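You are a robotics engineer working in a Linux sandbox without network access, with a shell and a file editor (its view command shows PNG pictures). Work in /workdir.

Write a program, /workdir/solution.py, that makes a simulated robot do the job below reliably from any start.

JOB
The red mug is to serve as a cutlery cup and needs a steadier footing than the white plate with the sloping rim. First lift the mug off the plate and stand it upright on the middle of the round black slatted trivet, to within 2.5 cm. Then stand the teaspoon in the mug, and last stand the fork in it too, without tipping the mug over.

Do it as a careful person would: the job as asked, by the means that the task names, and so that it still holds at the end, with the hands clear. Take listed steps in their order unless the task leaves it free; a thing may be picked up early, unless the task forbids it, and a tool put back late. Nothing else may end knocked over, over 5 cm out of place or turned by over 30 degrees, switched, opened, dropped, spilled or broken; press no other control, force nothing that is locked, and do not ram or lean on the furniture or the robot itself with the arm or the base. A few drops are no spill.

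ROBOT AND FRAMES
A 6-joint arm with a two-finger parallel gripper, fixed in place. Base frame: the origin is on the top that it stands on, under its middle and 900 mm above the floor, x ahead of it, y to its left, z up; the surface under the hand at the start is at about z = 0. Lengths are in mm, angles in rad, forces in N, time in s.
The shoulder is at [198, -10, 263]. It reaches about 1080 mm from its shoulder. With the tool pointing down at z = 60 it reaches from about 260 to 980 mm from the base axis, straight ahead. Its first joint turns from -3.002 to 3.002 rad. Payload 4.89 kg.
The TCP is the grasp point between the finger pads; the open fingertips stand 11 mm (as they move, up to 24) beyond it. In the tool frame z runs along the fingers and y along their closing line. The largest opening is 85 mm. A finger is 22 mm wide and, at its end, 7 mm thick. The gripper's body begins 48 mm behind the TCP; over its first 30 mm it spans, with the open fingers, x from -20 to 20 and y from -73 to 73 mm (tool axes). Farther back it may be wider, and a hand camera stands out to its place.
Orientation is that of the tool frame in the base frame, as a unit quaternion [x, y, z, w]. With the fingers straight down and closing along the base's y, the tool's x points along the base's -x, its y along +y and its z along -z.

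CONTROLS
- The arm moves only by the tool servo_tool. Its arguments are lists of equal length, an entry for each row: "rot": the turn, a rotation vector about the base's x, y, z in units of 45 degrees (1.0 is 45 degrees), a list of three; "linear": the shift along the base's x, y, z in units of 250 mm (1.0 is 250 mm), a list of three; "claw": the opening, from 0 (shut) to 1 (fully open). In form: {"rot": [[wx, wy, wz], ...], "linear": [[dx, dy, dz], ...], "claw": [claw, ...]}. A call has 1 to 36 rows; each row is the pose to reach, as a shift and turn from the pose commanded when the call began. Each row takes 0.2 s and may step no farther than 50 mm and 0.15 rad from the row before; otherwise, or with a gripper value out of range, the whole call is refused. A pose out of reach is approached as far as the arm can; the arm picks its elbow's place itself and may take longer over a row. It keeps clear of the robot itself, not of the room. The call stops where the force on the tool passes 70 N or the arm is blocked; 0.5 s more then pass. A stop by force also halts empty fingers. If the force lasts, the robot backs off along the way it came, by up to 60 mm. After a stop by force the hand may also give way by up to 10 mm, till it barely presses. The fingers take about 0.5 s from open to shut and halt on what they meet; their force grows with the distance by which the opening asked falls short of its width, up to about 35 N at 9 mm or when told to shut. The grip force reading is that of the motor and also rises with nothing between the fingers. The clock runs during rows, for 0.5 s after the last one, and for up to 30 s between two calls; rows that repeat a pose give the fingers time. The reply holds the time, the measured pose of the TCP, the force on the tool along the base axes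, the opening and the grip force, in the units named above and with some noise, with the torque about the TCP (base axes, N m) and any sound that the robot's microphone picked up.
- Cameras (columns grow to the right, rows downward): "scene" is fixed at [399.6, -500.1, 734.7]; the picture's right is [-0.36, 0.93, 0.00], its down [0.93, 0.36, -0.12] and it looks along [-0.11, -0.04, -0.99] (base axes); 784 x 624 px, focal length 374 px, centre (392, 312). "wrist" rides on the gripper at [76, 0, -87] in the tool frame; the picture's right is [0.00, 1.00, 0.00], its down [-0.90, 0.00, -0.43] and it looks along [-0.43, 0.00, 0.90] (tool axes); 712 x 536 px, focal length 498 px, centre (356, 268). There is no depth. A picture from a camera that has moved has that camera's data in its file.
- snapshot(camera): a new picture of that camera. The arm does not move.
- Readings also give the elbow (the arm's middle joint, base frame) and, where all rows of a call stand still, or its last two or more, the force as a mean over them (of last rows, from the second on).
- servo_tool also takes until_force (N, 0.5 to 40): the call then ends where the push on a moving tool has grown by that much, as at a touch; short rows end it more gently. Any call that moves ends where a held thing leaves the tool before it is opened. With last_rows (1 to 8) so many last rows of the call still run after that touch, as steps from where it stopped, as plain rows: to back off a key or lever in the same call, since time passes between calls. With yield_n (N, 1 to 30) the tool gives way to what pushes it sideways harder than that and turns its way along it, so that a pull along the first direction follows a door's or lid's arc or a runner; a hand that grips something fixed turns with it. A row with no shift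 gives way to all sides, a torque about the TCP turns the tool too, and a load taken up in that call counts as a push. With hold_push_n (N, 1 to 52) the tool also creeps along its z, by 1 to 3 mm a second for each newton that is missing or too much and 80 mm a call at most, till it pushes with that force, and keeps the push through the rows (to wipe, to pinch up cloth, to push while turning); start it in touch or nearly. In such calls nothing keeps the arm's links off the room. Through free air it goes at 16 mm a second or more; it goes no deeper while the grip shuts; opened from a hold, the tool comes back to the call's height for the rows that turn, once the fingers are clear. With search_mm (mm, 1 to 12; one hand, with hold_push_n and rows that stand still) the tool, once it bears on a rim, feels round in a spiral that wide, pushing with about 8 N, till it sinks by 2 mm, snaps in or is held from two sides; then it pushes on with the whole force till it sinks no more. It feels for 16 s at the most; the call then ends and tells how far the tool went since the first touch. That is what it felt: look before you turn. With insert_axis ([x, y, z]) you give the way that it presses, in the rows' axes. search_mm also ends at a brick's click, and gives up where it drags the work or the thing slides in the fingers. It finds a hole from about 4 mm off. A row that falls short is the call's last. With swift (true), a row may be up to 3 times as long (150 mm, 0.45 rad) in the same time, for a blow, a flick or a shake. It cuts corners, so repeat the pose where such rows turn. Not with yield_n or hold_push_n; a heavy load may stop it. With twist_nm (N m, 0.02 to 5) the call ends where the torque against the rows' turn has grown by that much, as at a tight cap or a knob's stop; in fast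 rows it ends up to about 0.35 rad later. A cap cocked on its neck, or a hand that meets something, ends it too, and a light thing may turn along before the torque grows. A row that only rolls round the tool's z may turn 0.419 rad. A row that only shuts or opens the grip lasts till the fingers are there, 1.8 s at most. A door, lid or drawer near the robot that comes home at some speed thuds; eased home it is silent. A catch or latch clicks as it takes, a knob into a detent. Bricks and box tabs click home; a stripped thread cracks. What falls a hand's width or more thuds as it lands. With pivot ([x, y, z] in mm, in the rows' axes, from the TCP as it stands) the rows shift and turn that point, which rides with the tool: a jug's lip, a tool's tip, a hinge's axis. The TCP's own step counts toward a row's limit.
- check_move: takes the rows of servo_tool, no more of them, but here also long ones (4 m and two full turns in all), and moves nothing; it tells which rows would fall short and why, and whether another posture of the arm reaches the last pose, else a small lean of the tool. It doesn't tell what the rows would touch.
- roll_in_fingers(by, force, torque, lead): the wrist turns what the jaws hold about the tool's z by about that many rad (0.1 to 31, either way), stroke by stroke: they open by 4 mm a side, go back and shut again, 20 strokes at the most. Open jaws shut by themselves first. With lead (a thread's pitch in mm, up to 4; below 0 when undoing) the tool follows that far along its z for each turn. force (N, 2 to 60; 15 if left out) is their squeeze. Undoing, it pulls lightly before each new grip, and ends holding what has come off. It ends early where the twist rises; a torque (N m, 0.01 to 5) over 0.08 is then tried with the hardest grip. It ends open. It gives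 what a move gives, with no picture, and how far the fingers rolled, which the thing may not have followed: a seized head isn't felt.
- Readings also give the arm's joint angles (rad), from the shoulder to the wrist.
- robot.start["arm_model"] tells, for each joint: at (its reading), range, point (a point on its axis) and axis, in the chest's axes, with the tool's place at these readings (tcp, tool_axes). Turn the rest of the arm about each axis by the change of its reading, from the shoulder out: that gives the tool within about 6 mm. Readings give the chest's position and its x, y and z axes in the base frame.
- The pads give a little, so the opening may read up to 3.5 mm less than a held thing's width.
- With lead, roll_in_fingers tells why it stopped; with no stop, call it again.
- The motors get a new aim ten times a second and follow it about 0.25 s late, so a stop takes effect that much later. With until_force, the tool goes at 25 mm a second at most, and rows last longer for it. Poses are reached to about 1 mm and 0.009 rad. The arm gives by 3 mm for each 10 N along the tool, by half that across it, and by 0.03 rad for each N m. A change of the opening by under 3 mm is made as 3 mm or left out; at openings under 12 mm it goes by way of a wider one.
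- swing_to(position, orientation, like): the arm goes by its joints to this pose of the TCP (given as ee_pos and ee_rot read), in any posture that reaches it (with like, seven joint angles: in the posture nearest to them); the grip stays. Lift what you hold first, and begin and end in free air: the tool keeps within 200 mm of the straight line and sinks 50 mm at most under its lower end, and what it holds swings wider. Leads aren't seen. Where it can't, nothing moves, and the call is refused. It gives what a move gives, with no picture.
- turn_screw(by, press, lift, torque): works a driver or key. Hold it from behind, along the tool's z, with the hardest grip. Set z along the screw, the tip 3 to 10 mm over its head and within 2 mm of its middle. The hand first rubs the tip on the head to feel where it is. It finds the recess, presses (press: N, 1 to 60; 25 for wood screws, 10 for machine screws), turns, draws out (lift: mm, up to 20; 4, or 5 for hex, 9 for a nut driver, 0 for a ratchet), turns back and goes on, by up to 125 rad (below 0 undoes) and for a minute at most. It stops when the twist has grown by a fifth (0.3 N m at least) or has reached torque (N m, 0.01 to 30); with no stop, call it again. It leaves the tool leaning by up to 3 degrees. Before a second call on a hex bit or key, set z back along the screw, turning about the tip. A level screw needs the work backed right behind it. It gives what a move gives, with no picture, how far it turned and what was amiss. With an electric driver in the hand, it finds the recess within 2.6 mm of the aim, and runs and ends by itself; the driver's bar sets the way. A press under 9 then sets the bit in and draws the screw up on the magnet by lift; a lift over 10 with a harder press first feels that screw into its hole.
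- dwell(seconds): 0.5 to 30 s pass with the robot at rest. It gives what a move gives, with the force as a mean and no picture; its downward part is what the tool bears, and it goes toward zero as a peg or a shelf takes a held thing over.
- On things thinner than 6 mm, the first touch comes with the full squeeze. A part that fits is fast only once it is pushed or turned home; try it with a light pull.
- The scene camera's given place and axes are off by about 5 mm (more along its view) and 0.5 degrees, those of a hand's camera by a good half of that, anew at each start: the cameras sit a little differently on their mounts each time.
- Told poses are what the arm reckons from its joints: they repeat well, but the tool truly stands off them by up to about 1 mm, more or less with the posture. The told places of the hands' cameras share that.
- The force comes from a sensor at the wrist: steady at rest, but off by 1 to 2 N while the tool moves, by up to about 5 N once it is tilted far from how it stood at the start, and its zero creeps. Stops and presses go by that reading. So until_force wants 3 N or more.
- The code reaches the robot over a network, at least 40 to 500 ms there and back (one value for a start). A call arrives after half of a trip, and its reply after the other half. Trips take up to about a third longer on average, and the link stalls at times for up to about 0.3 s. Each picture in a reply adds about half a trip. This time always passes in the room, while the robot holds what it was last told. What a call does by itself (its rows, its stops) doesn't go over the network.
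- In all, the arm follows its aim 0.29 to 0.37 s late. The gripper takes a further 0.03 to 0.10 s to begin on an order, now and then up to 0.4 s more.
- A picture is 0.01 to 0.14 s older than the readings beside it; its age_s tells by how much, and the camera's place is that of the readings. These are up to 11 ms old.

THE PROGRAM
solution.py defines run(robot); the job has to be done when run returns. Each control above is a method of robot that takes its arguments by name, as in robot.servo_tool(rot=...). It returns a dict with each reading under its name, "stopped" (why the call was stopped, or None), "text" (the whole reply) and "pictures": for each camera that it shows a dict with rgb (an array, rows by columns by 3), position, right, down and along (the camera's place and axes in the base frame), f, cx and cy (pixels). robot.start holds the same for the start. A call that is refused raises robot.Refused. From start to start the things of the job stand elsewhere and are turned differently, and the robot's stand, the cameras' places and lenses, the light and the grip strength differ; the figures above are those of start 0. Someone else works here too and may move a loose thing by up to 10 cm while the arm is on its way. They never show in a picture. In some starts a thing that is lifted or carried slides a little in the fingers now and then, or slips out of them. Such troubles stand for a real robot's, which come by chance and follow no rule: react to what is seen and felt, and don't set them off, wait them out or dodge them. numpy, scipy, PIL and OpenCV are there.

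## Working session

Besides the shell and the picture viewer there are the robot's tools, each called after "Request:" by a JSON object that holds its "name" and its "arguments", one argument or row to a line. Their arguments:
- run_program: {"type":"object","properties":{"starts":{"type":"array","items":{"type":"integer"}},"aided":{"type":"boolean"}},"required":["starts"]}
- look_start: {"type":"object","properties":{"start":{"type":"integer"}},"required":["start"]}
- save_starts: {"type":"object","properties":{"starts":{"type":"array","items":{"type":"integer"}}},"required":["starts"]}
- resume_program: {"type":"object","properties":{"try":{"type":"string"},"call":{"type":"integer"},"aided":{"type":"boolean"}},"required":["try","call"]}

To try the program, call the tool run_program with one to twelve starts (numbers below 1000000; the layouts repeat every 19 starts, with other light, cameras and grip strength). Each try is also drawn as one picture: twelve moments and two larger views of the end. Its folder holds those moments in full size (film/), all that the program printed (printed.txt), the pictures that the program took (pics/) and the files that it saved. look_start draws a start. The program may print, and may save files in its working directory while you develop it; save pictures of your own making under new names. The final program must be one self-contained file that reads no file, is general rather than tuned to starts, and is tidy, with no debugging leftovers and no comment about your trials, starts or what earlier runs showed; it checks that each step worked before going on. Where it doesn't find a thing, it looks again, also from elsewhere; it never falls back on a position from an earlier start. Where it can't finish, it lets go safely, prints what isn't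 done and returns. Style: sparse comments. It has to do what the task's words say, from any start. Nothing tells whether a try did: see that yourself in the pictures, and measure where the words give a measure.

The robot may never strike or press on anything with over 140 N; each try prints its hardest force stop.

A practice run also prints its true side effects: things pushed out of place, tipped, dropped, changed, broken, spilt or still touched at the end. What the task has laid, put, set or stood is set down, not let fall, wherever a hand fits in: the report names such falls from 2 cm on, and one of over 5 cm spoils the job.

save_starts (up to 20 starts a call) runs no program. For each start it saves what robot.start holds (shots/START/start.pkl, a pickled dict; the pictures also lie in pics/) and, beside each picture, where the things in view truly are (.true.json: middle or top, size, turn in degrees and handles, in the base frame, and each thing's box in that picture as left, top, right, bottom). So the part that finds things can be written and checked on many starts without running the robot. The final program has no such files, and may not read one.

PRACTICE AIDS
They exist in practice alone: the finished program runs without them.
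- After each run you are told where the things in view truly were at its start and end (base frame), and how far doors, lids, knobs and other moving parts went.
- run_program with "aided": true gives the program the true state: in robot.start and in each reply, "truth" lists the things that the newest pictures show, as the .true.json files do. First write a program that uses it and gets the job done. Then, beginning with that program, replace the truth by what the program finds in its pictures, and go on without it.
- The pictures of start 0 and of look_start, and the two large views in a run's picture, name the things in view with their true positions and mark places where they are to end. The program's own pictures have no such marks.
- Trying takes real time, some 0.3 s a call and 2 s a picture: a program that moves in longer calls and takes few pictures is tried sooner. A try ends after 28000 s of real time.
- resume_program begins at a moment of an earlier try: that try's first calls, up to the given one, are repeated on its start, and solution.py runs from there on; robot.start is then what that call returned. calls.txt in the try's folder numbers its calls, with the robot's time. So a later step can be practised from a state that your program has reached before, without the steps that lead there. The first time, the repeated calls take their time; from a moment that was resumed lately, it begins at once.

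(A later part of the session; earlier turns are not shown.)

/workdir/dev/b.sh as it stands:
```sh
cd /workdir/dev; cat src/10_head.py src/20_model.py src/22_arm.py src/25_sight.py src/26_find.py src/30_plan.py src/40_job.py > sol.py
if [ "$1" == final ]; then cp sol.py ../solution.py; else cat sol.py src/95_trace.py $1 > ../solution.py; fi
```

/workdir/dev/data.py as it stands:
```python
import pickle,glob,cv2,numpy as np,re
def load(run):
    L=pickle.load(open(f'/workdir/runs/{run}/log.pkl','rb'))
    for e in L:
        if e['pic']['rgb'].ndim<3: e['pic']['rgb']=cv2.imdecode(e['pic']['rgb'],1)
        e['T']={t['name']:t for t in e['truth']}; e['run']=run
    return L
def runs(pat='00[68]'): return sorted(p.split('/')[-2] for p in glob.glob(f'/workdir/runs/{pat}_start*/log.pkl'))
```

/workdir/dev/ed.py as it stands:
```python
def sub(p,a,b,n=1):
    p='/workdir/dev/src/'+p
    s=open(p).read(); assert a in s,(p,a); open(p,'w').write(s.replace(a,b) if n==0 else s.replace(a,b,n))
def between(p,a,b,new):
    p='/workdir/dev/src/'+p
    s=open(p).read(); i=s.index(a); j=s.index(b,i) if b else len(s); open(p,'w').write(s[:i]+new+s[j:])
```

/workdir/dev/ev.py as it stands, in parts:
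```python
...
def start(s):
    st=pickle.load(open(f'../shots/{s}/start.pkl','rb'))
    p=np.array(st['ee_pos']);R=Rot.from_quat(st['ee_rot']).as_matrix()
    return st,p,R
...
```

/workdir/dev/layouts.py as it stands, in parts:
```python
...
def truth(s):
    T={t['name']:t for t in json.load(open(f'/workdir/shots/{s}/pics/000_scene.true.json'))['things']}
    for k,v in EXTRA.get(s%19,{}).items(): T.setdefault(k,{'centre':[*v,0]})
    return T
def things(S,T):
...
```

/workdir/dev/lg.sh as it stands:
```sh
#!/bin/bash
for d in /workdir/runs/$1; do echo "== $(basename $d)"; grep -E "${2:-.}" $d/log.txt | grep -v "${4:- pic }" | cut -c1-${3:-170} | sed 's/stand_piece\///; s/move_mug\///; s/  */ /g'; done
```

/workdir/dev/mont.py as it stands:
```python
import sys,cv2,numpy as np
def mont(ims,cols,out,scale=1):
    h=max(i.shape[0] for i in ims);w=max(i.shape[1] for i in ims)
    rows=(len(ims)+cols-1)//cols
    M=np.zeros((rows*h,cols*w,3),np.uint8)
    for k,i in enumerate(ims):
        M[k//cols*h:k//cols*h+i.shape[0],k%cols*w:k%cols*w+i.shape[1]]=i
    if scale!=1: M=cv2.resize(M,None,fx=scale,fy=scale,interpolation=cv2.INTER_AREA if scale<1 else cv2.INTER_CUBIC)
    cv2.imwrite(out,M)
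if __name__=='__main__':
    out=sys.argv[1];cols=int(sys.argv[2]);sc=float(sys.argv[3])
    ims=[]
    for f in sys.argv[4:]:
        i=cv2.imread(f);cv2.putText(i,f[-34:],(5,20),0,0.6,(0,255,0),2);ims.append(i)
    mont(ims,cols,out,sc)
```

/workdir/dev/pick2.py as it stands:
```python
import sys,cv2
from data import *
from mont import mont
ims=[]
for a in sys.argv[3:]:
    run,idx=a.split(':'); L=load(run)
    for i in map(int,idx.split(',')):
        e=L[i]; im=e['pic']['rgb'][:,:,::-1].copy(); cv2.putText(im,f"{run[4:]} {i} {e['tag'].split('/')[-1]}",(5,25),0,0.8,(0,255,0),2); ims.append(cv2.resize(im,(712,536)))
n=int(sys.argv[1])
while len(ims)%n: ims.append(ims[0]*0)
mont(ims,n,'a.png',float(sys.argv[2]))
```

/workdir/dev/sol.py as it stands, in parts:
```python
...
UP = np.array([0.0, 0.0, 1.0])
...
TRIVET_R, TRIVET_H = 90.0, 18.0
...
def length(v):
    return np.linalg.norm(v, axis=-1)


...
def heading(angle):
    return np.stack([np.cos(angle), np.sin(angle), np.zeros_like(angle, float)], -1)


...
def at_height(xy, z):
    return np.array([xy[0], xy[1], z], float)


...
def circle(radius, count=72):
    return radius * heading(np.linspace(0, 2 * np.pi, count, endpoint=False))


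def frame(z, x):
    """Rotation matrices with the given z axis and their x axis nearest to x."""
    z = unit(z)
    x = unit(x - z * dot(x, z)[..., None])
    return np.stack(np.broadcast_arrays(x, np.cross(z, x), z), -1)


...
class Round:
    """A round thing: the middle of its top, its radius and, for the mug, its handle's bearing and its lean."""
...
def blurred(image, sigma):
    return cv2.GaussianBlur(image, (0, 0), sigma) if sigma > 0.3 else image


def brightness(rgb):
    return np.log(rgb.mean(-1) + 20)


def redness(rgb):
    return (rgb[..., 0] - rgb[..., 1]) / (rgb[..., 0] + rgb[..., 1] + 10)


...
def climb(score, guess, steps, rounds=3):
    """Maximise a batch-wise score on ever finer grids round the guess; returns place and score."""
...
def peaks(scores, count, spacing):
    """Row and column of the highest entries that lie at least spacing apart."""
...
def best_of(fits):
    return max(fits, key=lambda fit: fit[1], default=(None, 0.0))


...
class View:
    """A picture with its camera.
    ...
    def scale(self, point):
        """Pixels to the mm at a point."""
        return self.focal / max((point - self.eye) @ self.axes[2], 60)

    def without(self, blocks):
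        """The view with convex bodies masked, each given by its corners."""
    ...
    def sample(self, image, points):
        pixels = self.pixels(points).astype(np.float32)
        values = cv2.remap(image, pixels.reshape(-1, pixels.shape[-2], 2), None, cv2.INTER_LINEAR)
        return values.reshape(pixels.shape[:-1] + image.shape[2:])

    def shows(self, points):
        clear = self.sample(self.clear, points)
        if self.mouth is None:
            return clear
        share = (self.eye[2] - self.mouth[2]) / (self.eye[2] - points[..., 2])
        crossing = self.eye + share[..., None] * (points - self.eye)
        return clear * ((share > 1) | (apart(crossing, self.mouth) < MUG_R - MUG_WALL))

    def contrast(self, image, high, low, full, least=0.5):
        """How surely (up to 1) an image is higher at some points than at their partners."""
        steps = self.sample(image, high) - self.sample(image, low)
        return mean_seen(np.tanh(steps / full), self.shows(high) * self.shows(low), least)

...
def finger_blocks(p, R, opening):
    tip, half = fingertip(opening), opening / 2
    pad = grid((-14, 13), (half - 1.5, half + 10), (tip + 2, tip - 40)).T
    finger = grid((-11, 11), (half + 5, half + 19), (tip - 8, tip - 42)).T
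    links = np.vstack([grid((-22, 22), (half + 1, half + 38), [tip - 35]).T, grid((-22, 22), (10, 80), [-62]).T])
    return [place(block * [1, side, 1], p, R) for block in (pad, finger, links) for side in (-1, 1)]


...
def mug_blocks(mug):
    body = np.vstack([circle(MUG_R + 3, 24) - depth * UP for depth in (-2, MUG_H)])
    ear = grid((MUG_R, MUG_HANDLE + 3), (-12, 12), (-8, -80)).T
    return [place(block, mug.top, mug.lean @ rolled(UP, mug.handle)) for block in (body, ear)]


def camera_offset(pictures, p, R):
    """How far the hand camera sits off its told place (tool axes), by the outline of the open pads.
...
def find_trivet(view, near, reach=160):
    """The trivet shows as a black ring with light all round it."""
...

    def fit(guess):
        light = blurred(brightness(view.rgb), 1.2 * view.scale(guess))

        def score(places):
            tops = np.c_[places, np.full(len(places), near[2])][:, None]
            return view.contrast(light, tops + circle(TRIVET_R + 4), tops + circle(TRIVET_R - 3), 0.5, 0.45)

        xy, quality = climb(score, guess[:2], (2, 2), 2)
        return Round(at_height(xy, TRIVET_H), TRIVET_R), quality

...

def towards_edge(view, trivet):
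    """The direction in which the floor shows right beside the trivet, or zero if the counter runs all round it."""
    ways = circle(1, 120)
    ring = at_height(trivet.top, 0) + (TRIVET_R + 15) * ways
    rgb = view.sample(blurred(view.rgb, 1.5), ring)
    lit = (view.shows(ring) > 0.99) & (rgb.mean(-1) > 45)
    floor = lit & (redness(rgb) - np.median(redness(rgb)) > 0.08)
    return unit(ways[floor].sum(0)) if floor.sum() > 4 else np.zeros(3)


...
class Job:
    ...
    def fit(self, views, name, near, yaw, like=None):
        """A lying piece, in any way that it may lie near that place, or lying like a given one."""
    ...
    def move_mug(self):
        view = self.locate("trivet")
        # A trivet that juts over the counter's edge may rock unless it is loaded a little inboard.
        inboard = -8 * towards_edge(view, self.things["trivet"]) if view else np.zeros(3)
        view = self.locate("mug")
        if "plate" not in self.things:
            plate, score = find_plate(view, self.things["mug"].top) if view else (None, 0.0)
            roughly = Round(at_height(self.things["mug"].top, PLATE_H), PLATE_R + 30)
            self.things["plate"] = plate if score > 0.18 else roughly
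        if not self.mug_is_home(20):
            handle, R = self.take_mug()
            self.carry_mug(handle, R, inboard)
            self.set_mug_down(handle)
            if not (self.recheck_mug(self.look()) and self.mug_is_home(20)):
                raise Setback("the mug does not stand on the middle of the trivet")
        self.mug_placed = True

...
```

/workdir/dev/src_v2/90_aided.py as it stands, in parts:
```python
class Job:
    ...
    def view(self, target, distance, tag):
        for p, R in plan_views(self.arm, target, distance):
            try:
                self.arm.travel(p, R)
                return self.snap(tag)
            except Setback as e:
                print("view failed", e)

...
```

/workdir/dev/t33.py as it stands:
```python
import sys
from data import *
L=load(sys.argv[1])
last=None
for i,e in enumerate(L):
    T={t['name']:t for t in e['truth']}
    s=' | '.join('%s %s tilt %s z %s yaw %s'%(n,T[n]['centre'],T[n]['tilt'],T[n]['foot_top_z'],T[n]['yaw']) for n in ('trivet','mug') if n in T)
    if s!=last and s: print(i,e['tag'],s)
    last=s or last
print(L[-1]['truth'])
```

```bash
cd /workdir/dev && ./lg.sh '030_start72' '.' 160 zzz | tail -62; python pick2.py 4 0.45 030_start72:14,20,21,26,27,28
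```

```text
 42 fit_held_mug 0.85 err [-1.1 0.2 -4.7] tilt 2 sag 9 at [538. -40. 110.]
 42 find_trivet 0.18 err [ 69.6 -52. ]
 45 pic 11 wrist work/carry_mug/held_mug [527. 7. 110.]
 45 fit_held_mug 0.85 err [ 0. 0.2 -6.8] tilt 2 sag 11 at [527. 7. 110.]
 45 find_trivet 0.24 err [ 27.8 -16. ]
 48 pic 12 wrist work/carry_mug/held_mug [514. 56. 109.]
 48 fit_held_mug 0.85 err [-0.7 -0.3 -6.6] tilt 3 sag 11 at [514. 56. 109.]
 48 find_trivet 0.88 err [ 3.6 -2.8]
 50 STOP stopped in row 7: the force on the tool changed by as much a [] at [513.8 55.8 91.5] w 77.2 F [0.7, -0.5, -2.0]
 50 pic 13 wrist work/set_mug_down/held_mug [514. 56. 92.]
 50 fit_held_mug 0.87 err [-0.7 0.8 -5.5] tilt 3 sag 10 at [514. 56. 92.]
 50 find_trivet 0.89 err [ 3.6 -2.8]
 52 let_go at [513.8 55.8 91.5] tau 1
 54 pic 14 wrist work/move_mug [513. 56. 172.]
 54 find_mug 0.83 err [ 0. -0.4 -0.3] tilt 0
 54 find_trivet 0.89 err [ 3.6 -2.6]
 54 pic 15 scene work/still_lies_about/locate/places [513. 56. 172.]
 60 pic 16 wrist work/still_lies_about/locate/examine [495. -42. 193.]
 60 find fork 0.16 err [ 349. -169.5 -33.6] face 1.0 tilt 0
 60 examine fork 0.16 err [ 349. -169.5 -33.6] face 1.0 tilt 0
 66 pic 17 wrist work/still_lies_about/locate/examine [ 325. -192. 190.]
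 66 find fork 0.47 err [-2.2 0.3 -2.3] face 1.0 tilt 0
 66 examine fork 0.47 err [-2.2 0.3 -2.3] face 1.0 tilt 0
 66 pic 18 scene work/still_lies_about/locate/places [ 325. -192. 190.]
 73 pic 19 wrist work/still_lies_about/locate/examine [ 369. -154. 202.]
 73 find teaspoon 0.49 err [-0.6 -1. 2.2] face 1.0 tilt 0
 73 examine teaspoon 0.49 err [-0.6 -1. 2.2] face 1.0 tilt 0
 81 approach end 1 s -20 tilt 20 roll -0 side -1 open 26 bite 3.6 cost 2.2
 81 pic 20 wrist work/take_piece/refit [ 362. -153. 102.]
 81 refit teaspoon 0.46 err [-0.9 -0.3 2.1] face 1.0 tilt 0 moved 0.9
 89 pic 21 wrist work/take_piece/refit [ 361. -154. 27.]
 89 refit teaspoon 0.39 err [-0.9 -0.5 2. ] face 1.0 tilt 0 moved 0.3
 92 close_on teaspoon w 7.8 off [ 0.2 -0.7 -0.2] tau 20
 100 take_first True to [444. -20. 127.] low 34
 104 take_first True to [530. 34. 227.] low 135
 109 pic 22 wrist work/put_in_mug [519. 52. 120.]
 109 look IN HAND err [-2.1 -0.1 2.8] face 0.4 tilt 65 tiltpred 65
 110 let_go at [519.5 52.5 120.3] tau 45
 117 pic 23 wrist work/seen_in_mug [518. 56. 299.]
 117 find_mug 0.89 err [-0. -0.4 1.2] tilt 0
 117 find_trivet 0.96 err [ 0.6 -2.4]
 117 find_standing teaspoon 0.45 err [-2.4 -0.6 3.5] face 0.5 tilt 61
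 124 pic 24 wrist work/still_lies_about/locate/examine [ 307. -248. 201.]
 124 find fork 0.52 err [-0.9 0.9 -2.4] face 1.0 tilt 0
 124 examine fork 0.52 err [-0.9 0.9 -2.4] face 1.0 tilt 0
 137 approach end -1 s 6 tilt 20 roll 0 side 1 open 24 bite 7.4 cost 1.9
 137 pic 25 wrist work/take_piece/refit [ 290. -293. 102.]
 137 refit fork 0.48 err [ 0.9 -0.1 -1.6] face 1.0 tilt 0 moved 2.5
 145 pic 26 wrist work/take_piece/refit [ 288. -291. 27.]
 145 refit fork 0.47 err [ 0.9 -0.6 -1.7] face 1.0 tilt 0 moved 0.6
 148 close_on fork w 7.8 off [ 0. -0.1 -0.3] tau 20
 158 take_first True to [454. -58. 118.] low 16
 163 take_first True to [501. 85. 240.] low 137
 168 pic 27 wrist work/put_in_mug [511. 65. 138.]
 168 look IN HAND err [ 1.1 0.1 -1.1] face 0.5 tilt 56 tiltpred 58
 169 let_go at [511.2 65.4 137.8] tau 38
 176 pic 28 wrist work/seen_in_mug [517. 54. 301.]
 176 find_mug 0.77 err [-0.5 0. 0.5] tilt 0
 176 find_trivet 0.93 err [ 0.6 -2.2]
 176 find_standing fork 0.44 err [ 8.7 -0.2 -2.4] face 0.6 tilt 49
 176 ## Done: the mug stands 24 mm from the trivet's middle, with the teaspoon and the fork in it.
 176 end cpu 45 rss 239
```

View /workdir/dev/a.png

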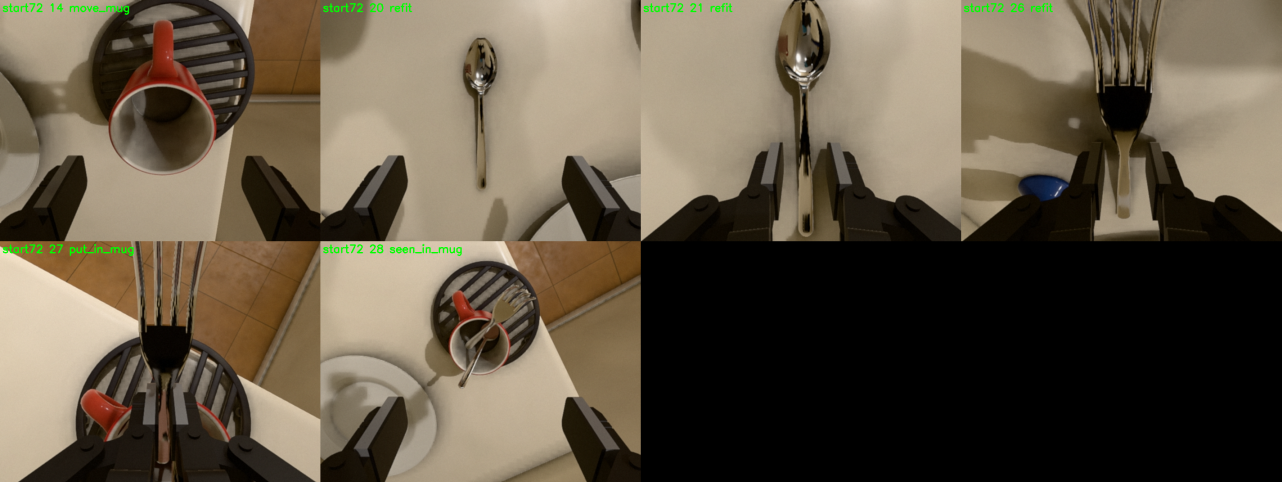

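```bash
cd /workdir/dev && cat > t42.py <<'E'
import sys,glob,os,pickle,numpy as np
for d in sorted(glob.glob('../runs/0[1-9]*')):
    run=os.path.basename(d)
    if run<sys.argv[1] or not os.path.exists(d+'/log.pkl'): continue
    try: L=pickle.load(open(d+'/log.pkl','rb'))
    except Exception: continue
    tr=[]
    for e in L:
        T={t['name']:t for t in e['truth']}
        if 'mug' in T and 'trivet' in T and T['mug']['foot_top_z'][0] in(17,18,19) and (e['tag'].endswith('move_mug') or 'stand_piece' in e['tag']):
            m=T['mug']; y=np.radians(m['yaw']); c=np.array(m['centre'][:2])-18.5*np.array([np.cos(y),np.sin(y)])
            tr.append((c,np.array(T['trivet']['centre'][:2]),e['tag'],T))
    if len(tr)<3: continue
    out='%s set %.0f end %.0f'%(run,np.hypot(*(tr[0][0]-tr[0][1])),np.hypot(*(tr[-1][0]-tr[-1][1])))
    mv=[]
    for a,b in zip(tr,tr[1:]):
        if np.hypot(*(a[0]-b[0]))>1.5: mv.append('%.0f@%s(spoon z %s)'%(np.hypot(*(a[0]-b[0])),b[2].split('/')[-1],a[3].get('teaspoon',{}).get('foot_top_z')))
    T=tr[-1][3]
    if 'fork' in T and 'teaspoon' in T: out+=' dyaw %d ftilt %d'%((T['fork']['yaw']-T['teaspoon']['yaw']+180)%360-180,T['fork']['tilt'])
    print(out,*mv)
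E
python t42.py 017
```

```text
017_start12 set 2 end 2 dyaw 137 ftilt 65
017_start18 set 2 end 2 dyaw -11 ftilt 51
017_start2 set 3 end 3 dyaw -14 ftilt 50
017_start9 set 2 end 2 dyaw -6 ftilt 51
019_start19 set 15 end 15 dyaw -117 ftilt 50
019_start20 set 6 end 7 dyaw 174 ftilt 50
019_start22 set 5 end 5 dyaw -5 ftilt 50
019_start23 set 11 end 11 dyaw 8 ftilt 52
019_start24 set 5 end 5 dyaw 164 ftilt 49
019_start25 set 5 end 5 dyaw -163 ftilt 50
021_start29 set 13 end 13 dyaw -167 ftilt 50
021_start35 set 10 end 10 dyaw -22 ftilt 51
021_start37 set 16 end 16 dyaw 144 ftilt 54
021_start39 set 11 end 11 dyaw 83 ftilt 49
022_start32 set 2 end 2 dyaw 179 ftilt 55
022_start36 set 2 end 2 dyaw -176 ftilt 51
022_start40 set 4 end 4 dyaw -135 ftilt 49
022_start41 set 5 end 5 dyaw -8 ftilt 51
022_start50 set 12 end 12 dyaw 35 ftilt 50
024_start12 set 17 end 17 dyaw 111 ftilt 49
024_start29 set 11 end 11 dyaw 175 ftilt 52
024_start32 set 3 end 4 dyaw -26 ftilt 51
024_start34 set 11 end 11 dyaw -6 ftilt 49
024_start36 set 5 end 5 dyaw 170 ftilt 50
024_start9 set 11 end 11 dyaw 170 ftilt 52
025_start51 set 4 end 4 dyaw 128 ftilt 49
025_start52 set 3 end 3 dyaw 171 ftilt 52
025_start53 set 15 end 15 dyaw 179 ftilt 50
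025_start54 set 4 end 4 dyaw 0 ftilt 49
025_start56 set 14 end 14 dyaw -46 ftilt 49
027_start12 set 13 end 16 dyaw 105 ftilt 0 2@move_mug(spoon z [0.0, 14.0]) 7@move_mug(spoon z [0.0, 14.0])
027_start32 set 5 end 6 dyaw 104 ftilt 0 5@move_mug(spoon z [0.0, 14.0]) 6@move_mug(spoon z [0.0, 14.0]) 2@move_mug(spoon z [0.0, 14.0])
027_start34 set 12 end 9 dyaw 66 ftilt 0 2@move_mug(spoon z [0.0, 14.0]) 2@move_mug(spoon z [0.0, 14.0]) 2@move_mug(spoon z [0.0, 14.0])
027_start40 set 16 end 12 dyaw -170 ftilt 0 12@move_mug(spoon z [0.0, 14.0]) 4@move_mug(spoon z [0.0, 14.0])
027_start55 set 5 end 3 dyaw 158 ftilt 0 4@move_mug(spoon z [0.0, 14.0])
027_start9 set 14 end 12 dyaw 150 ftilt 0 3@move_mug(spoon z [0.0, 14.0]) 7@move_mug(spoon z [0.0, 14.0])
028_start57 set 13 end 13 dyaw -135 ftilt 50
028_start58 set 5 end 5 dyaw 90 ftilt 49
028_start59 set 12 end 12 dyaw -132 ftilt 51
028_start60 set 9 end 8 dyaw -25 ftilt 49
028_start61 set 7 end 7 dyaw 128 ftilt 49
028_start62 set 9 end 9 dyaw 164 ftilt 50
029_start63 set 4 end 4 dyaw 105 ftilt 49
029_start64 set 8 end 8 dyaw 27 ftilt 0
029_start65 set 5 end 5 dyaw -158 ftilt 50
029_start66 set 14 end 14 dyaw 175 ftilt 52
029_start67 set 13 end 13 dyaw 169 ftilt 49
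029_start68 set 11 end 11 dyaw -148 ftilt 50
030_start64 set 8 end 8 dyaw 175 ftilt 50
030_start69 set 16 end 16 dyaw 24 ftilt 57
030_start70 set 4 end 4 dyaw 101 ftilt 49
030_start71 set 15 end 15 dyaw 171 ftilt 50
030_start72 set 15 end 27 dyaw 5 ftilt 49 12@put_in_mug(spoon z [20.0, 150.0])
030_start73 set 7 end 7 dyaw -13 ftilt 50
```

```bash
cd /workdir/dev && cat > t43.py <<'E'
import sol as S, numpy as np, sys,glob,os,pickle,cv2
from sol import *
rows=[]
for d in sorted(glob.glob('../runs/0[23]*')):
    run=os.path.basename(d)
    if not os.path.exists(d+'/log.pkl') or run<'021': continue
    L=pickle.load(open(d+'/log.pkl','rb'))
    e=L[0]; e['pic']['rgb']=cv2.imdecode(e['pic']['rgb'],1)
    T={t['name']:t for t in e['truth']}
    if 'trivet' not in T: continue
    v=View(e['pic']); v.eye+=e['R']@camera_offset([e['pic']],e['p'],e['R'])[0]; v=v.without(finger_blocks(e['p'],e['R'],85))
    tr,sc=find_trivet(v,np.array(T['trivet']['centre']))
    ways = circle(1, 120)
    ring = at_height(tr.top, 0) + (TRIVET_R + 15) * ways
    rgb = v.sample(blurred(v.rgb, 1.5), ring)
    lit = (v.shows(ring) > 0.99) & (rgb.mean(-1) > 45)
    floor = lit & (redness(rgb) - np.median(redness(rgb)) > 0.08)
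    s=int(run.split('start')[1])
    tilts=set(t['tilt'] for x in L for t in x['truth'] if t['name']=='trivet')
    rows.append((s%19,s,int(floor.sum()),T['trivet']['centre'][:2],T['trivet']['yaw'],tilts))
import itertools
for k,g in itertools.groupby(sorted(rows,key=lambda r:r[:2]),key=lambda r:r[0]):
    g=list(g); print(k,g[0][3],g[0][4],[r[2] for r in g],set().union(*[r[5] for r in g]))
E
python t43.py; cat ../runs/030_start69/log.txt | grep -E 'find_trivet|held_mug 0' | tail -8 | cut -c1-120
```

```text
0 [484.0, -392.0] 135.0 [7, 12] {0}
1 [562.0, 97.0] 31.0 [2, 0] {0}
2 [575.0, 197.0] 123.0 [5, 0, 0, 5] {0}
3 [759.0, 30.0] 14.0 [0, 0] {0}
4 [294.0, -574.0] 103.0 [0, 0] {0}
5 [684.0, 93.0] -138.0 [0, 0] {0}
6 [639.0, 53.0] -10.0 [0] {0}
7 [620.0, 30.0] 180.0 [0, 0, 0] {0}
8 [747.0, 91.0] -155.0 [0] {0}
9 [661.0, 160.0] 116.0 [5, 5, 5, 7] {0}
10 [514.0, 54.0] -77.0 [14, 14, 13, 14] {0}
11 [738.0, 211.0] -55.0 [4, 6] {0}
12 [752.0, 87.0] 91.0 [13, 13, 13, 9, 12] {0}
13 [734.0, 39.0] -5.0 [0, 0, 0, 0, 0, 0] {0}
14 [702.0, 99.0] 124.0 [4, 5] {0}
15 [510.0, 67.0] -80.0 [18, 18, 18, 18, 21, 18] {0}
16 [567.0, -318.0] -129.0 [0, 0, 0] {0}
17 [641.0, 69.0] -83.0 [0, 0, 0, 0, 0] {0}
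18 [298.0, -616.0] 89.0 [6, 3] {0}
   43     find_trivet 0.70 err [ 3.3 -1.2]
   46     fit_held_mug 0.87 err [-1.5 -1.1 -5.1] tilt 2 sag 8 at [762.  79. 108.]
   46     find_trivet 0.89 err [ 4.1 -2.2]
   48     fit_held_mug 0.89 err [-1.3 -0.3 -4.2] tilt 2 sag 8 at [762.  79.  90.]
   48     find_trivet 0.89 err [ 5.1 -2. ]
   52     find_trivet 0.90 err [ 1.3 -2.2]
  158     find_trivet 0.88 err [ 2.1 -3.2]
  212     find_trivet 0.91 err [ 0.1 -1. ]
```

```bash
cd /workdir/dev && cat > t44.py <<'E'
import sol as S, numpy as np, sys,glob,os,pickle,cv2
from sol import *
np.set_printoptions(precision=1,suppress=True)
cases=[]
for d in sorted(glob.glob('../runs/0[23]*')):
    run=os.path.basename(d)
    if not os.path.exists(d+'/log.pkl') or run[:3] not in('024','025','028','029','030'): continue
    L=pickle.load(open(d+'/log.pkl','rb'))
    op=[e for e in L if e['cam']=='wrist' and e['width']>84][:4]
    pick={}
    for e in L:
        k=e['tag'].split('/')[-1] if 'set_mug' not in e['tag'] else 'down'
        if e is L[0]: k='first'
        if k=='held_mug' and 'down' not in pick: pick[k]=e
        elif k in('first','down','move_mug','seen_in_mug'): pick.setdefault(k,e)
    for e in op+list(pick.values()):
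        if e['pic']['rgb'].ndim<3: e['pic']['rgb']=cv2.imdecode(e['pic']['rgb'],1)
    off=camera_offset([e['pic'] for e in op],op[0]['p'],op[0]['R'])[0]
    for k,e in pick.items():
        T={t['name']:t for t in e['truth']}
        if 'trivet' not in T or 'mug' not in T: continue
        m=T['mug'];y=np.radians(m['yaw'])
        mug=Round(at_height(np.array(m['centre'])-18.5*heading(y),m['foot_top_z'][1]),39,y)
        pic=dict(e['pic']); pic['rgb']=cv2.imencode('.png',pic['rgb'])[1]
        cases.append((run,k,pic,e['p'],e['R'],e['width'],off,mug,np.array(T['trivet']['centre'])))
pickle.dump(cases,open('t44.pkl','wb'))
print(len(cases))
E
python t44.py; cat > t45.py <<'E'
from sol import *
import pickle,collections
np.set_printoptions(precision=1,suppress=True)
cases=pickle.load(open('t44.pkl','rb'))
V=[(None,)*3,(90,15,1.5),(89,15,1.5),(89,18,1.5),(88,15,1.5),(90,12,1.5),(89,15,1.0)]
res=collections.defaultdict(list)
for run,k,pic,p,R,w,off,mug,c in cases:
    pic=dict(pic,rgb=cv2.imdecode(pic['rgb'],1)); v=View(pic); v.eye+=R@off
    v=v.without(finger_blocks(p,R,w)+mug_blocks(mug))
    tr,sc=find_trivet(v,c)
    if sc<0.65: continue
    ax=frame(UP,R[:,0])
    for r,z,b in V:
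        xy=tr.top[:2]
        if r:
            light=blurred(brightness(v.rgb),0.4*b*v.scale(tr.top))
            def score(P):
                tops=np.c_[P,np.full(len(P),z)][:,None]
                return v.contrast(light,tops+circle(r+b),tops+circle(r-b),1.0,0.45)
            xy,q=climb(score,xy,(1.2,1.2),2)
        res[k,r,z,b].append(((at_height(xy,0)-c)@ax)[:2])
for key in sorted(res,key=str):
    E=np.array(res[key]); print(key,len(E),'mean',E.mean(0),'sd',E.std(0),'max %.1f'%length(E).max())
E
python t45.py
```

```text
147
('down', 88, 15, 1.5) 29 mean [-1.2  3.4] sd [1.4 1.5] max 5.8
('down', 89, 15, 1.0) 29 mean [-1.5  2.6] sd [2.4 2.6] max 7.5
('down', 89, 15, 1.5) 29 mean [-1.2  2.4] sd [2.5 2.4] max 7.1
('down', 89, 18, 1.5) 29 mean [-0.4  1.3] sd [2.3 2.2] max 7.8
('down', 90, 12, 1.5) 29 mean [-2.8  3. ] sd [1.9 1.9] max 6.7
('down', 90, 15, 1.5) 29 mean [-1.   1.1] sd [2.3 2.1] max 7.7
('down', None, None, None) 29 mean [-3.4  1.6] sd [1.8 0.9] max 6.2
('first', 88, 15, 1.5) 30 mean [1.2 3.2] sd [2.8 2.1] max 6.4
('first', 89, 15, 1.0) 30 mean [1.  1.3] sd [2.3 2.7] max 7.4
('first', 89, 15, 1.5) 30 mean [0.7 1.2] sd [2.1 2.3] max 7.0
('first', 89, 18, 1.5) 30 mean [0.5 0.1] sd [1.6 1.5] max 7.7
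('first', 90, 12, 1.5) 30 mean [0.1 1.5] sd [2.2 2.5] max 6.9
('first', 90, 15, 1.5) 30 mean [0.1 0.1] sd [1.7 1.4] max 6.7
('first', None, None, None) 30 mean [0.7 2.1] sd [1.8 1.5] max 4.9
('held_mug', 88, 15, 1.5) 29 mean [-1.7  3.7] sd [1.1 1.3] max 5.7
('held_mug', 89, 15, 1.0) 29 mean [-0.8  1.9] sd [2.4 2.6] max 7.1
('held_mug', 89, 15, 1.5) 29 mean [-0.6  1.7] sd [2.4 2.4] max 6.8
('held_mug', 89, 18, 1.5) 29 mean [0.6 0.2] sd [1.2 1.1] max 5.9
('held_mug', 90, 12, 1.5) 29 mean [-1.9  2.2] sd [2.6 2.4] max 6.9
('held_mug', 90, 15, 1.5) 29 mean [-0.  0.] sd [1.2 1.1] max 5.9
('held_mug', None, None, None) 29 mean [-2.7  1.6] sd [1.4 0.7] max 5.1
('move_mug', 88, 15, 1.5) 29 mean [0.5 2.7] sd [1.9 2.8] max 6.4
('move_mug', 89, 15, 1.0) 29 mean [-0.1  0.1] sd [1.7 2.4] max 6.8
('move_mug', 89, 15, 1.5) 29 mean [0.  0.4] sd [1.7 2.2] max 6.4
('move_mug', 89, 18, 1.5) 29 mean [ 0.9 -0. ] sd [0.9 0.8] max 2.7
('move_mug', 90, 12, 1.5) 29 mean [-0.9  0.5] sd [1.7 2.4] max 7.3
('move_mug', 90, 15, 1.5) 29 mean [ 0.1 -0.2] sd [0.9 0.9] max 2.5
('move_mug', None, None, None) 29 mean [-1.1  1.7] sd [1.2 0.8] max 3.8
('seen_in_mug', 88, 15, 1.5) 29 mean [ 0.3 -1.6] sd [2.8 2.9] max 7.8
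('seen_in_mug', 89, 15, 1.0) 29 mean [-0.8 -0.3] sd [1.3 1.4] max 3.7
('seen_in_mug', 89, 15, 1.5) 29 mean [-0.9 -0.3] sd [1.2 1.3] max 3.4
('seen_in_mug', 89, 18, 1.5) 29 mean [-0.6 -0.3] sd [1.2 1.3] max 3.4
('seen_in_mug', 90, 12, 1.5) 29 mean [-1.3 -0.3] sd [1.3 1.3] max 3.8
('seen_in_mug', 90, 15, 1.5) 29 mean [-1.  -0.3] sd [1.2 1.3] max 3.3
('seen_in_mug', None, None, None) 29 mean [-0.7 -0.5] sd [1.8 1.8] max 4.8
```

```bash
cd /workdir/dev && sed -i 's/^V=.*/V=[(90,15,2),(90.5,15,2),(90.5,15,1.5),(91,15,2),(90,18,2),(90,18,1.5)]/' t45.py && python t45.py
```

```text
('down', 90, 15, 2) 29 mean [-0.6  1. ] sd [2.2 1.9] max 7.5
('down', 90, 18, 1.5) 29 mean [-0.7  0.5] sd [1.  0.9] max 2.7
('down', 90, 18, 2) 29 mean [-0.6  0.4] sd [1.4 0.8] max 6.2
('down', 90.5, 15, 1.5) 29 mean [-0.7  0.3] sd [1.5 1.5] max 8.2
('down', 90.5, 15, 2) 29 mean [-0.5  0.4] sd [1.6 1.4] max 7.7
('down', 91, 15, 2) 29 mean [-0.7  0.1] sd [0.9 0.7] max 3.7
('first', 90, 15, 2) 30 mean [0.2 0.5] sd [1.7 1.4] max 6.5
('first', 90, 18, 1.5) 30 mean [0.1 0.3] sd [0.9 0.8] max 2.4
('first', 90, 18, 2) 30 mean [0.4 0.4] sd [0.8 0.8] max 2.2
('first', 90.5, 15, 1.5) 30 mean [-0.2  0. ] sd [1.6 1.5] max 7.2
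('first', 90.5, 15, 2) 30 mean [0.  0.4] sd [1.5 1.5] max 6.8
('first', 91, 15, 2) 30 mean [-0.1  0.3] sd [1.4 1.4] max 6.7
('held_mug', 90, 15, 2) 29 mean [0.2 0.3] sd [1.3 1. ] max 5.7
('held_mug', 90, 18, 1.5) 29 mean [-0.3  0.5] sd [0.8 0.9] max 2.3
('held_mug', 90, 18, 2) 29 mean [-0.3  0.3] sd [0.9 0.8] max 2.1
('held_mug', 90.5, 15, 1.5) 29 mean [-0.3 -0.1] sd [0.8 0.8] max 2.5
('held_mug', 90.5, 15, 2) 29 mean [-0.2  0.2] sd [1.  0.8] max 2.2
('held_mug', 91, 15, 2) 29 mean [-0.7  0.1] sd [1.  0.8] max 2.7
('move_mug', 90, 15, 2) 29 mean [0.2 0.3] sd [1.  0.9] max 2.3
('move_mug', 90, 18, 1.5) 29 mean [0.1 0.6] sd [0.9 1. ] max 2.9
('move_mug', 90, 18, 2) 29 mean [0.5 0.4] sd [0.9 0.8] max 2.7
('move_mug', 90.5, 15, 1.5) 29 mean [-0.3 -0. ] sd [0.9 0.8] max 2.5
('move_mug', 90.5, 15, 2) 29 mean [0.  0.3] sd [0.9 0.9] max 2.3
('move_mug', 91, 15, 2) 29 mean [-0.3  0.3] sd [0.9 0.8] max 2.7
('seen_in_mug', 90, 15, 2) 29 mean [-0.9 -0.4] sd [1.1 1.3] max 3.8
('seen_in_mug', 90, 18, 1.5) 29 mean [-0.7 -0.4] sd [1.3 1.3] max 3.1
('seen_in_mug', 90, 18, 2) 29 mean [-0.6 -0.4] sd [1.3 1.3] max 3.1
('seen_in_mug', 90.5, 15, 1.5) 29 mean [-1.  -0.3] sd [1.3 1.3] max 3.3
('seen_in_mug', 90.5, 15, 2) 29 mean [-0.9 -0.4] sd [1.2 1.3] max 3.4
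('seen_in_mug', 91, 15, 2) 29 mean [-0.9 -0.4] sd [1.4 1.3] max 3.4
```

```bash
cd /workdir/dev && cat > e1.py <<'E'
from ed import *
between('26_find.py','''    def fit(guess):
        light = blurred(brightness(view.rgb), 1.2''','def towards_edge(','''    def fit(guess, band, radius, full):
        light = blurred(brightness(view.rgb), 0.37 * band * view.scale(guess))

        def score(tops):
            rings = (tops[:, None] + circle(radius + beside) for beside in (band, -band))
            return view.contrast(light, *rings, full, 0.45)

        return climb(score, guess, (0.7 * band, 0.7 * band, 0), 2)

    top, quality = best_of(fit(points[cell], 3.5, TRIVET_R + 0.5, 0.5) for cell in peaks(scores, 3, 8))
    if top is None:
        return None, 0.0
    return Round(fit(at_height(top, TRIVET_H), 1.5, TRIVET_R, 1.0)[0], TRIVET_R), quality


''')
sub('26_find.py','if floor.sum() > 4 else','if floor.sum() > 7 else')
sub('40_job.py','inboard = -8 *','inboard = -7 *')
E
python e1.py && ./b.sh && sed -i 's/^V=.*/V=[(None,)*3]/' t45.py && python t45.py && python - <<'E'
import pickle,numpy as np
from sol import *
from layouts import truth
for s in range(19):
    st=pickle.load(open('../shots/%d/start.pkl'%s,'rb'))
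    class R: start=st
    j=Job(R); t=j.things.get('trivet')
    print(s, None if t is None else (t.top-truth(s)['trivet']['centre'])[:2].round(),end='; ')
E
```

```text
('down', None, None, None) 29 mean [-0.7  0.5] sd [1.  0.9] max 2.7
('first', None, None, None) 30 mean [0.2 0.2] sd [0.9 0.8] max 2.2
('held_mug', None, None, None) 29 mean [-0.5  0.5] sd [0.9 1. ] max 2.4
('move_mug', None, None, None) 29 mean [0.1 0.7] sd [0.9 1. ] max 2.8
('seen_in_mug', None, None, None) 29 mean [-0.7 -0.4] sd [1.3 1.3] max 3.2
0 [-19.  -6.]; 1 [-6.  3.]; 2 [3. 6.]; 3 [-4. 26.]; 4 [ 9. -8.]; 5 [ 1. -2.]; 6 [-6. -3.]; 7 [-2. -2.]; 8 [-7. 16.]; 9 [4. 1.]; 10 [-0.  5.]; 11 [-13.   8.]; 12 [ 11. -11.]; 13 [-8. 12.]; 14 [ 14. -16.]; 15 [-9.  7.]; 16 [-2. -5.]; 17 [ 8. -3.]; 18 [-0.  1.]; 
```

Request:
{"name": "run_program", "arguments": {
  "starts": [74,75,76,77,78,88],
  "aided": true
}}

```text
start 74: the program ran to its end; ended at 218 s after 108 calls; force stops 0; side effects: none; picture: runs/031_start74/film.png
truly, at the start (base frame, mm): mug middle [659.0, -208.0, 54.0], turned -180.0 degrees; trivet middle [641.0, 69.0, 9.0], turned -83.0 degrees; teaspoon middle [423.0, 60.0, 7.0], turned 92.0 degrees; clean mug top [677.0, -208.0, 13.0], turned -180.0 degrees; fork middle [305.0, -156.0, 11.0], turned -110.0 degrees; dinner plate middle [676.0, -180.0, 13.0], turned 180.0 degrees
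truly, at the end (base frame, mm): mug middle [624.0, 67.0, 66.0], turned -180.0 degrees; trivet middle [641.0, 69.0, 9.0], turned -83.0 degrees; teaspoon middle [645.0, 72.0, 84.0], turned 91.0 degrees; clean mug top [642.0, 67.0, 25.0], turned -180.0 degrees; fork middle [648.0, 42.0, 105.0], turned -61.0 degrees; dinner plate middle [676.0, -180.0, 13.0], turned 180.0 degrees
Done: the mug stands 0 mm from the trivet's middle, with the teaspoon and the fork in it.

start 75: the program ran to its end; ended at 185 s after 96 calls; force stops 0; side effects: none; picture: runs/031_start75/film.png
truly, at the start (base frame, mm): mug middle [42.0, -484.0, 54.0], turned 90.0 degrees; trivet middle [298.0, -616.0, 9.0], turned 89.0 degrees; teaspoon middle [265.0, -291.0, 7.0], turned -125.0 degrees; clean mug top [42.0, -502.0, 13.0], turned 90.0 degrees; fork middle [50.0, -269.0, 11.0], turned -15.0 degrees
truly, at the end (base frame, mm): mug middle [290.0, -599.0, 66.0], turned 90.0 degrees; trivet middle [298.0, -616.0, 9.0], turned 89.0 degrees; teaspoon middle [292.0, -624.0, 84.0], turned -123.0 degrees; clean mug top [290.0, -617.0, 25.0], turned 90.0 degrees; fork middle [317.0, -613.0, 106.0], turned -11.0 degrees; dinner plate middle [20.0, -482.0, 13.0], turned 90.0 degrees
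Done: the mug stands 8 mm from the trivet's middle, with the teaspoon and the fork in it.

start 76: the program ran to its end; ended at 341 s after 157 calls; force stops 0; side effects: none; picture: runs/031_start76/film.png
truly, at the start (base frame, mm): mug middle [318.0, -557.0, 54.0], turned 135.0 degrees; trivet middle [484.0, -392.0, 9.0], turned 135.0 degrees; teaspoon middle [158.0, -284.0, 7.0], turned -157.0 degrees; clean mug top [330.0, -569.0, 13.0], turned 135.0 degrees; fork middle [248.0, -317.0, 11.0], turned 52.0 degrees; dinner plate middle [301.0, -576.0, 13.0], turned 135.0 degrees
truly, at the end (base frame, mm): mug middle [471.0, -395.0, 66.0], turned 134.0 degrees; trivet middle [484.0, -392.0, 9.0], turned 135.0 degrees; teaspoon middle [500.0, -398.0, 88.0], turned -153.0 degrees; clean mug top [483.0, -408.0, 25.0], turned 134.0 degrees; fork middle [494.0, -386.0, 104.0], turned 58.0 degrees; dinner plate middle [301.0, -576.0, 13.0], turned 135.0 degrees
Setback: stopped in row 6: the held thing left the tool.
Setback: stopped in row 6: the held thing left the tool.
Setback: stopped in row 6: the held thing left the tool.
Done: the mug stands 16 mm from the trivet's middle, with the teaspoon and the fork in it.

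start 77: the program ran to its end; ended at 190 s after 93 calls; force stops 0; side effects: none; picture: runs/031_start77/film.png
truly, at the start (base frame, mm): mug middle [564.0, -187.0, 54.0], turned -180.0 degrees; trivet middle [562.0, 97.0, 9.0], turned 31.0 degrees; teaspoon middle [339.0, 128.0, 7.0], turned -151.0 degrees; fork middle [262.0, -140.0, 11.0], turned -102.0 degrees; egg cup middle [315.0, -300.0, 31.0], turned 180.0 degrees; dinner plate middle [535.0, -180.0, 13.0], turned 180.0 degrees
truly, at the end (base frame, mm): mug middle [547.0, 90.0, 66.0], turned 180.0 degrees; trivet middle [562.0, 97.0, 9.0], turned 31.0 degrees; teaspoon middle [580.0, 84.0, 85.0], turned -164.0 degrees; clean mug top [565.0, 89.0, 25.0], turned 180.0 degrees; fork middle [574.0, 66.0, 104.0], turned -61.0 degrees; dinner plate middle [535.0, -180.0, 13.0], turned -180.0 degrees
Done: the mug stands 8 mm from the trivet's middle, with the teaspoon and the fork in it.

start 78: the program ran to its end; ended at 166 s after 90 calls; force stops 0; side effects: none; picture: runs/031_start78/film.png
truly, at the start (base frame, mm): mug middle [419.0, -88.0, 54.0], turned -180.0 degrees; trivet middle [575.0, 197.0, 9.0], turned 123.0 degrees; teaspoon middle [286.0, 217.0, 7.0], turned -99.0 degrees; clean mug top [437.0, -88.0, 13.0], turned -180.0 degrees; fork middle [242.0, 28.0, 11.0], turned 91.0 degrees; dinner plate middle [440.0, -80.0, 13.0], turned 180.0 degrees; egg cup middle [220.0, -200.0, 31.0], turned 180.0 degrees
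truly, at the end (base frame, mm): mug middle [561.0, 198.0, 66.0], turned -180.0 degrees; trivet middle [575.0, 197.0, 9.0], turned 123.0 degrees; teaspoon middle [586.0, 213.0, 86.0], turned -94.0 degrees; clean mug top [579.0, 198.0, 25.0], turned -180.0 degrees; fork middle [585.0, 172.0, 105.0], turned -58.0 degrees; dinner plate middle [440.0, -80.0, 13.0], turned 180.0 degrees
Done: the mug stands 4 mm from the trivet's middle, with the teaspoon and the fork in it.

start 88: the program ran to its end; ended at 252 s after 135 calls; force stops 0; side effects: none; picture: runs/031_start88/film.png
truly, at the start (base frame, mm): mug middle [532.0, -231.0, 54.0], turned -180.0 degrees; trivet middle [752.0, 87.0, 9.0], turned 91.0 degrees; teaspoon middle [365.0, 41.0, 7.0], turned -129.0 degrees; clean mug top [550.0, -231.0, 13.0], turned -180.0 degrees; fork middle [305.0, -106.0, 11.0], turned -24.0 degrees; egg cup middle [369.0, -350.0, 31.0], turned 180.0 degrees; dinner plate middle [589.0, -230.0, 13.0], turned -180.0 degrees
truly, at the end (base frame, mm): mug middle [739.0, 82.0, 66.0], turned 179.0 degrees; trivet middle [752.0, 87.0, 9.0], turned 91.0 degrees; teaspoon middle [763.0, 95.0, 85.0], turned -137.0 degrees; clean mug top [757.0, 82.0, 25.0], turned 179.0 degrees; fork middle [781.0, 92.0, 105.0], turned 41.0 degrees; dinner plate middle [589.0, -230.0, 13.0], turned -180.0 degrees
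Setback: the mug has slid in the fingers.
Setback: stopped in row 6: the held thing left the tool.
Done: the mug stands 7 mm from the trivet's middle, with the teaspoon and the fork in it.
```

```bash
cd /workdir/dev && ./lg.sh '031_start76' 'held_mug 0|find_trivet|find_mug|let_go' 130 | head -24; python t33.py 031_start76 | head -14 | cut -c1-190;  python pick2.py 3 0.55 031_start76:0,8,10
```

```text
== 031_start76
 0 find_trivet 0.66 at [ 487. -395. 18.]
 4 find_trivet 0.94 err [-0.3 -0.2]
 9 find_mug 0.91 err [-1. 1. -0.5] tilt 0
 14 find_mug 0.94 err [-0.8 -0.5 -0.5] tilt 0
 17 find_mug 0.92 err [-0.3 -0.6 -0.2] tilt 0
 23 fit_held_mug 0.86 err [-0.3 -1. 0.2] tilt 0 sag 0 at [ 304. -584. 72.]
 27 fit_held_mug 0.85 err [ 0.5 0.1 -1.8] tilt 1 sag 5 at [ 303. -584. 98.]
 27 find_trivet 0.00 none
 30 fit_held_mug 0.85 err [-0.1 -0.6 -3.4] tilt 1 sag 6 at [ 303. -584. 105.]
 30 find_trivet 0.00 none
 33 fit_held_mug 0.85 err [ 0.4 0.2 -2.6] tilt 1 sag 5 at [ 333. -553. 105.]
 33 find_trivet 0.51 err [-18.8 -10.9]
 37 fit_held_mug 0.89 err [-0.6 -0.9 -1.7] tilt 1 sag 4 at [ 363. -522. 105.]
 37 find_trivet 0.47 err [-12.5 -11.4]
 41 fit_held_mug 0.90 err [ 0.4 0.6 -0.7] tilt 1 sag 3 at [ 393. -492. 105.]
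 41 find_trivet 0.34 err [-34.4 -89.4]
 44 fit_held_mug 0.91 err [0.2 0.1 0.9] tilt 1 sag 2 at [ 423. -462. 106.]
 44 find_trivet 0.22 err [-6.2 50.9]
 48 fit_held_mug 0.88 err [ 0.1 0.1 -0.2] tilt 1 sag 2 at [ 452. -431. 105.]
 48 find_trivet 0.43 err [-4.6 -7.8]
 52 fit_held_mug 0.90 err [-1.5 -0.5 -0.7] tilt 1 sag 3 at [ 483. -402. 106.]
 52 find_trivet 0.87 err [-1.1 -8.2]
 54 fit_held_mug 0.89 err [-1. -0.4 -0.8] tilt 1 sag 3 at [ 483. -408. 106.]
0 work/move_mug/locate/examine trivet [484.0, -392.0, 9.0] tilt 0 z [0.0, 18.0] yaw 135.0 | mug [318.0, -557.0, 54.0] tilt 0 z [6.0, 101.0] yaw 135.0
2 work/move_mug/take_mug trivet [484.0, -392.0, 9.0] tilt 0 z [0.0, 18.0] yaw 135.0 | mug [291.0, -570.0, 54.0] tilt 0 z [6.0, 101.0] yaw 135.0
5 work/move_mug/carry_mug/held_mug trivet [484.0, -392.0, 9.0] tilt 0 z [0.0, 18.0] yaw 135.0 | mug [290.0, -571.0, 76.0] tilt 1 z [27.0, 124.0] yaw 134.0
6 work/move_mug/carry_mug/held_mug trivet [484.0, -392.0, 9.0] tilt 0 z [0.0, 18.0] yaw 135.0 | mug [290.0, -571.0, 83.0] tilt 1 z [34.0, 131.0] yaw 134.0
7 work/move_mug/carry_mug/held_mug trivet [484.0, -392.0, 9.0] tilt 0 z [0.0, 18.0] yaw 135.0 | mug [320.0, -540.0, 83.0] tilt 1 z [34.0, 132.0] yaw 134.0
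8 work/move_mug/carry_mug/held_mug trivet [484.0, -392.0, 9.0] tilt 0 z [0.0, 18.0] yaw 135.0 | mug [350.0, -509.0, 83.0] tilt 1 z [35.0, 132.0] yaw 134.0
9 work/move_mug/carry_mug/held_mug trivet [484.0, -392.0, 9.0] tilt 0 z [0.0, 18.0] yaw 135.0 | mug [380.0, -479.0, 83.0] tilt 1 z [34.0, 131.0] yaw 134.0
10 work/move_mug/carry_mug/held_mug trivet [484.0, -392.0, 9.0] tilt 0 z [0.0, 18.0] yaw 135.0 | mug [409.0, -448.0, 84.0] tilt 1 z [36.0, 132.0] yaw 134.0
11 work/move_mug/carry_mug/held_mug trivet [484.0, -392.0, 9.0] tilt 0 z [0.0, 18.0] yaw 135.0 | mug [439.0, -417.0, 83.0] tilt 1 z [35.0, 132.0] yaw 134.0
12 work/move_mug/carry_mug/held_mug trivet [484.0, -392.0, 9.0] tilt 0 z [0.0, 18.0] yaw 135.0 | mug [470.0, -388.0, 83.0] tilt 1 z [35.0, 132.0] yaw 134.0
13 work/move_mug/carry_mug/held_mug trivet [484.0, -392.0, 9.0] tilt 0 z [0.0, 18.0] yaw 135.0 | mug [470.0, -395.0, 84.0] tilt 1 z [35.0, 132.0] yaw 134.0
14 work/move_mug/set_mug_down/held_mug trivet [484.0, -392.0, 9.0] tilt 0 z [0.0, 18.0] yaw 135.0 | mug [470.0, -395.0, 66.0] tilt 1 z [17.0, 114.0] yaw 134.0
15 work/move_mug trivet [484.0, -392.0, 9.0] tilt 0 z [0.0, 18.0] yaw 135.0 | mug [471.0, -395.0, 66.0] tilt 0 z [18.0, 113.0] yaw 134.0
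[{'name': 'mug', 'centre': [471.0, -395.0, 66.0], 'size': [116.0, 78.0, 95.0], 'yaw': 134.0, 'tilt': 0, 'foot_top_z': [18.0, 113.0], 'handles': [[433.0, -357.0, 73.0]]}, {'name': 'trivet', '
```

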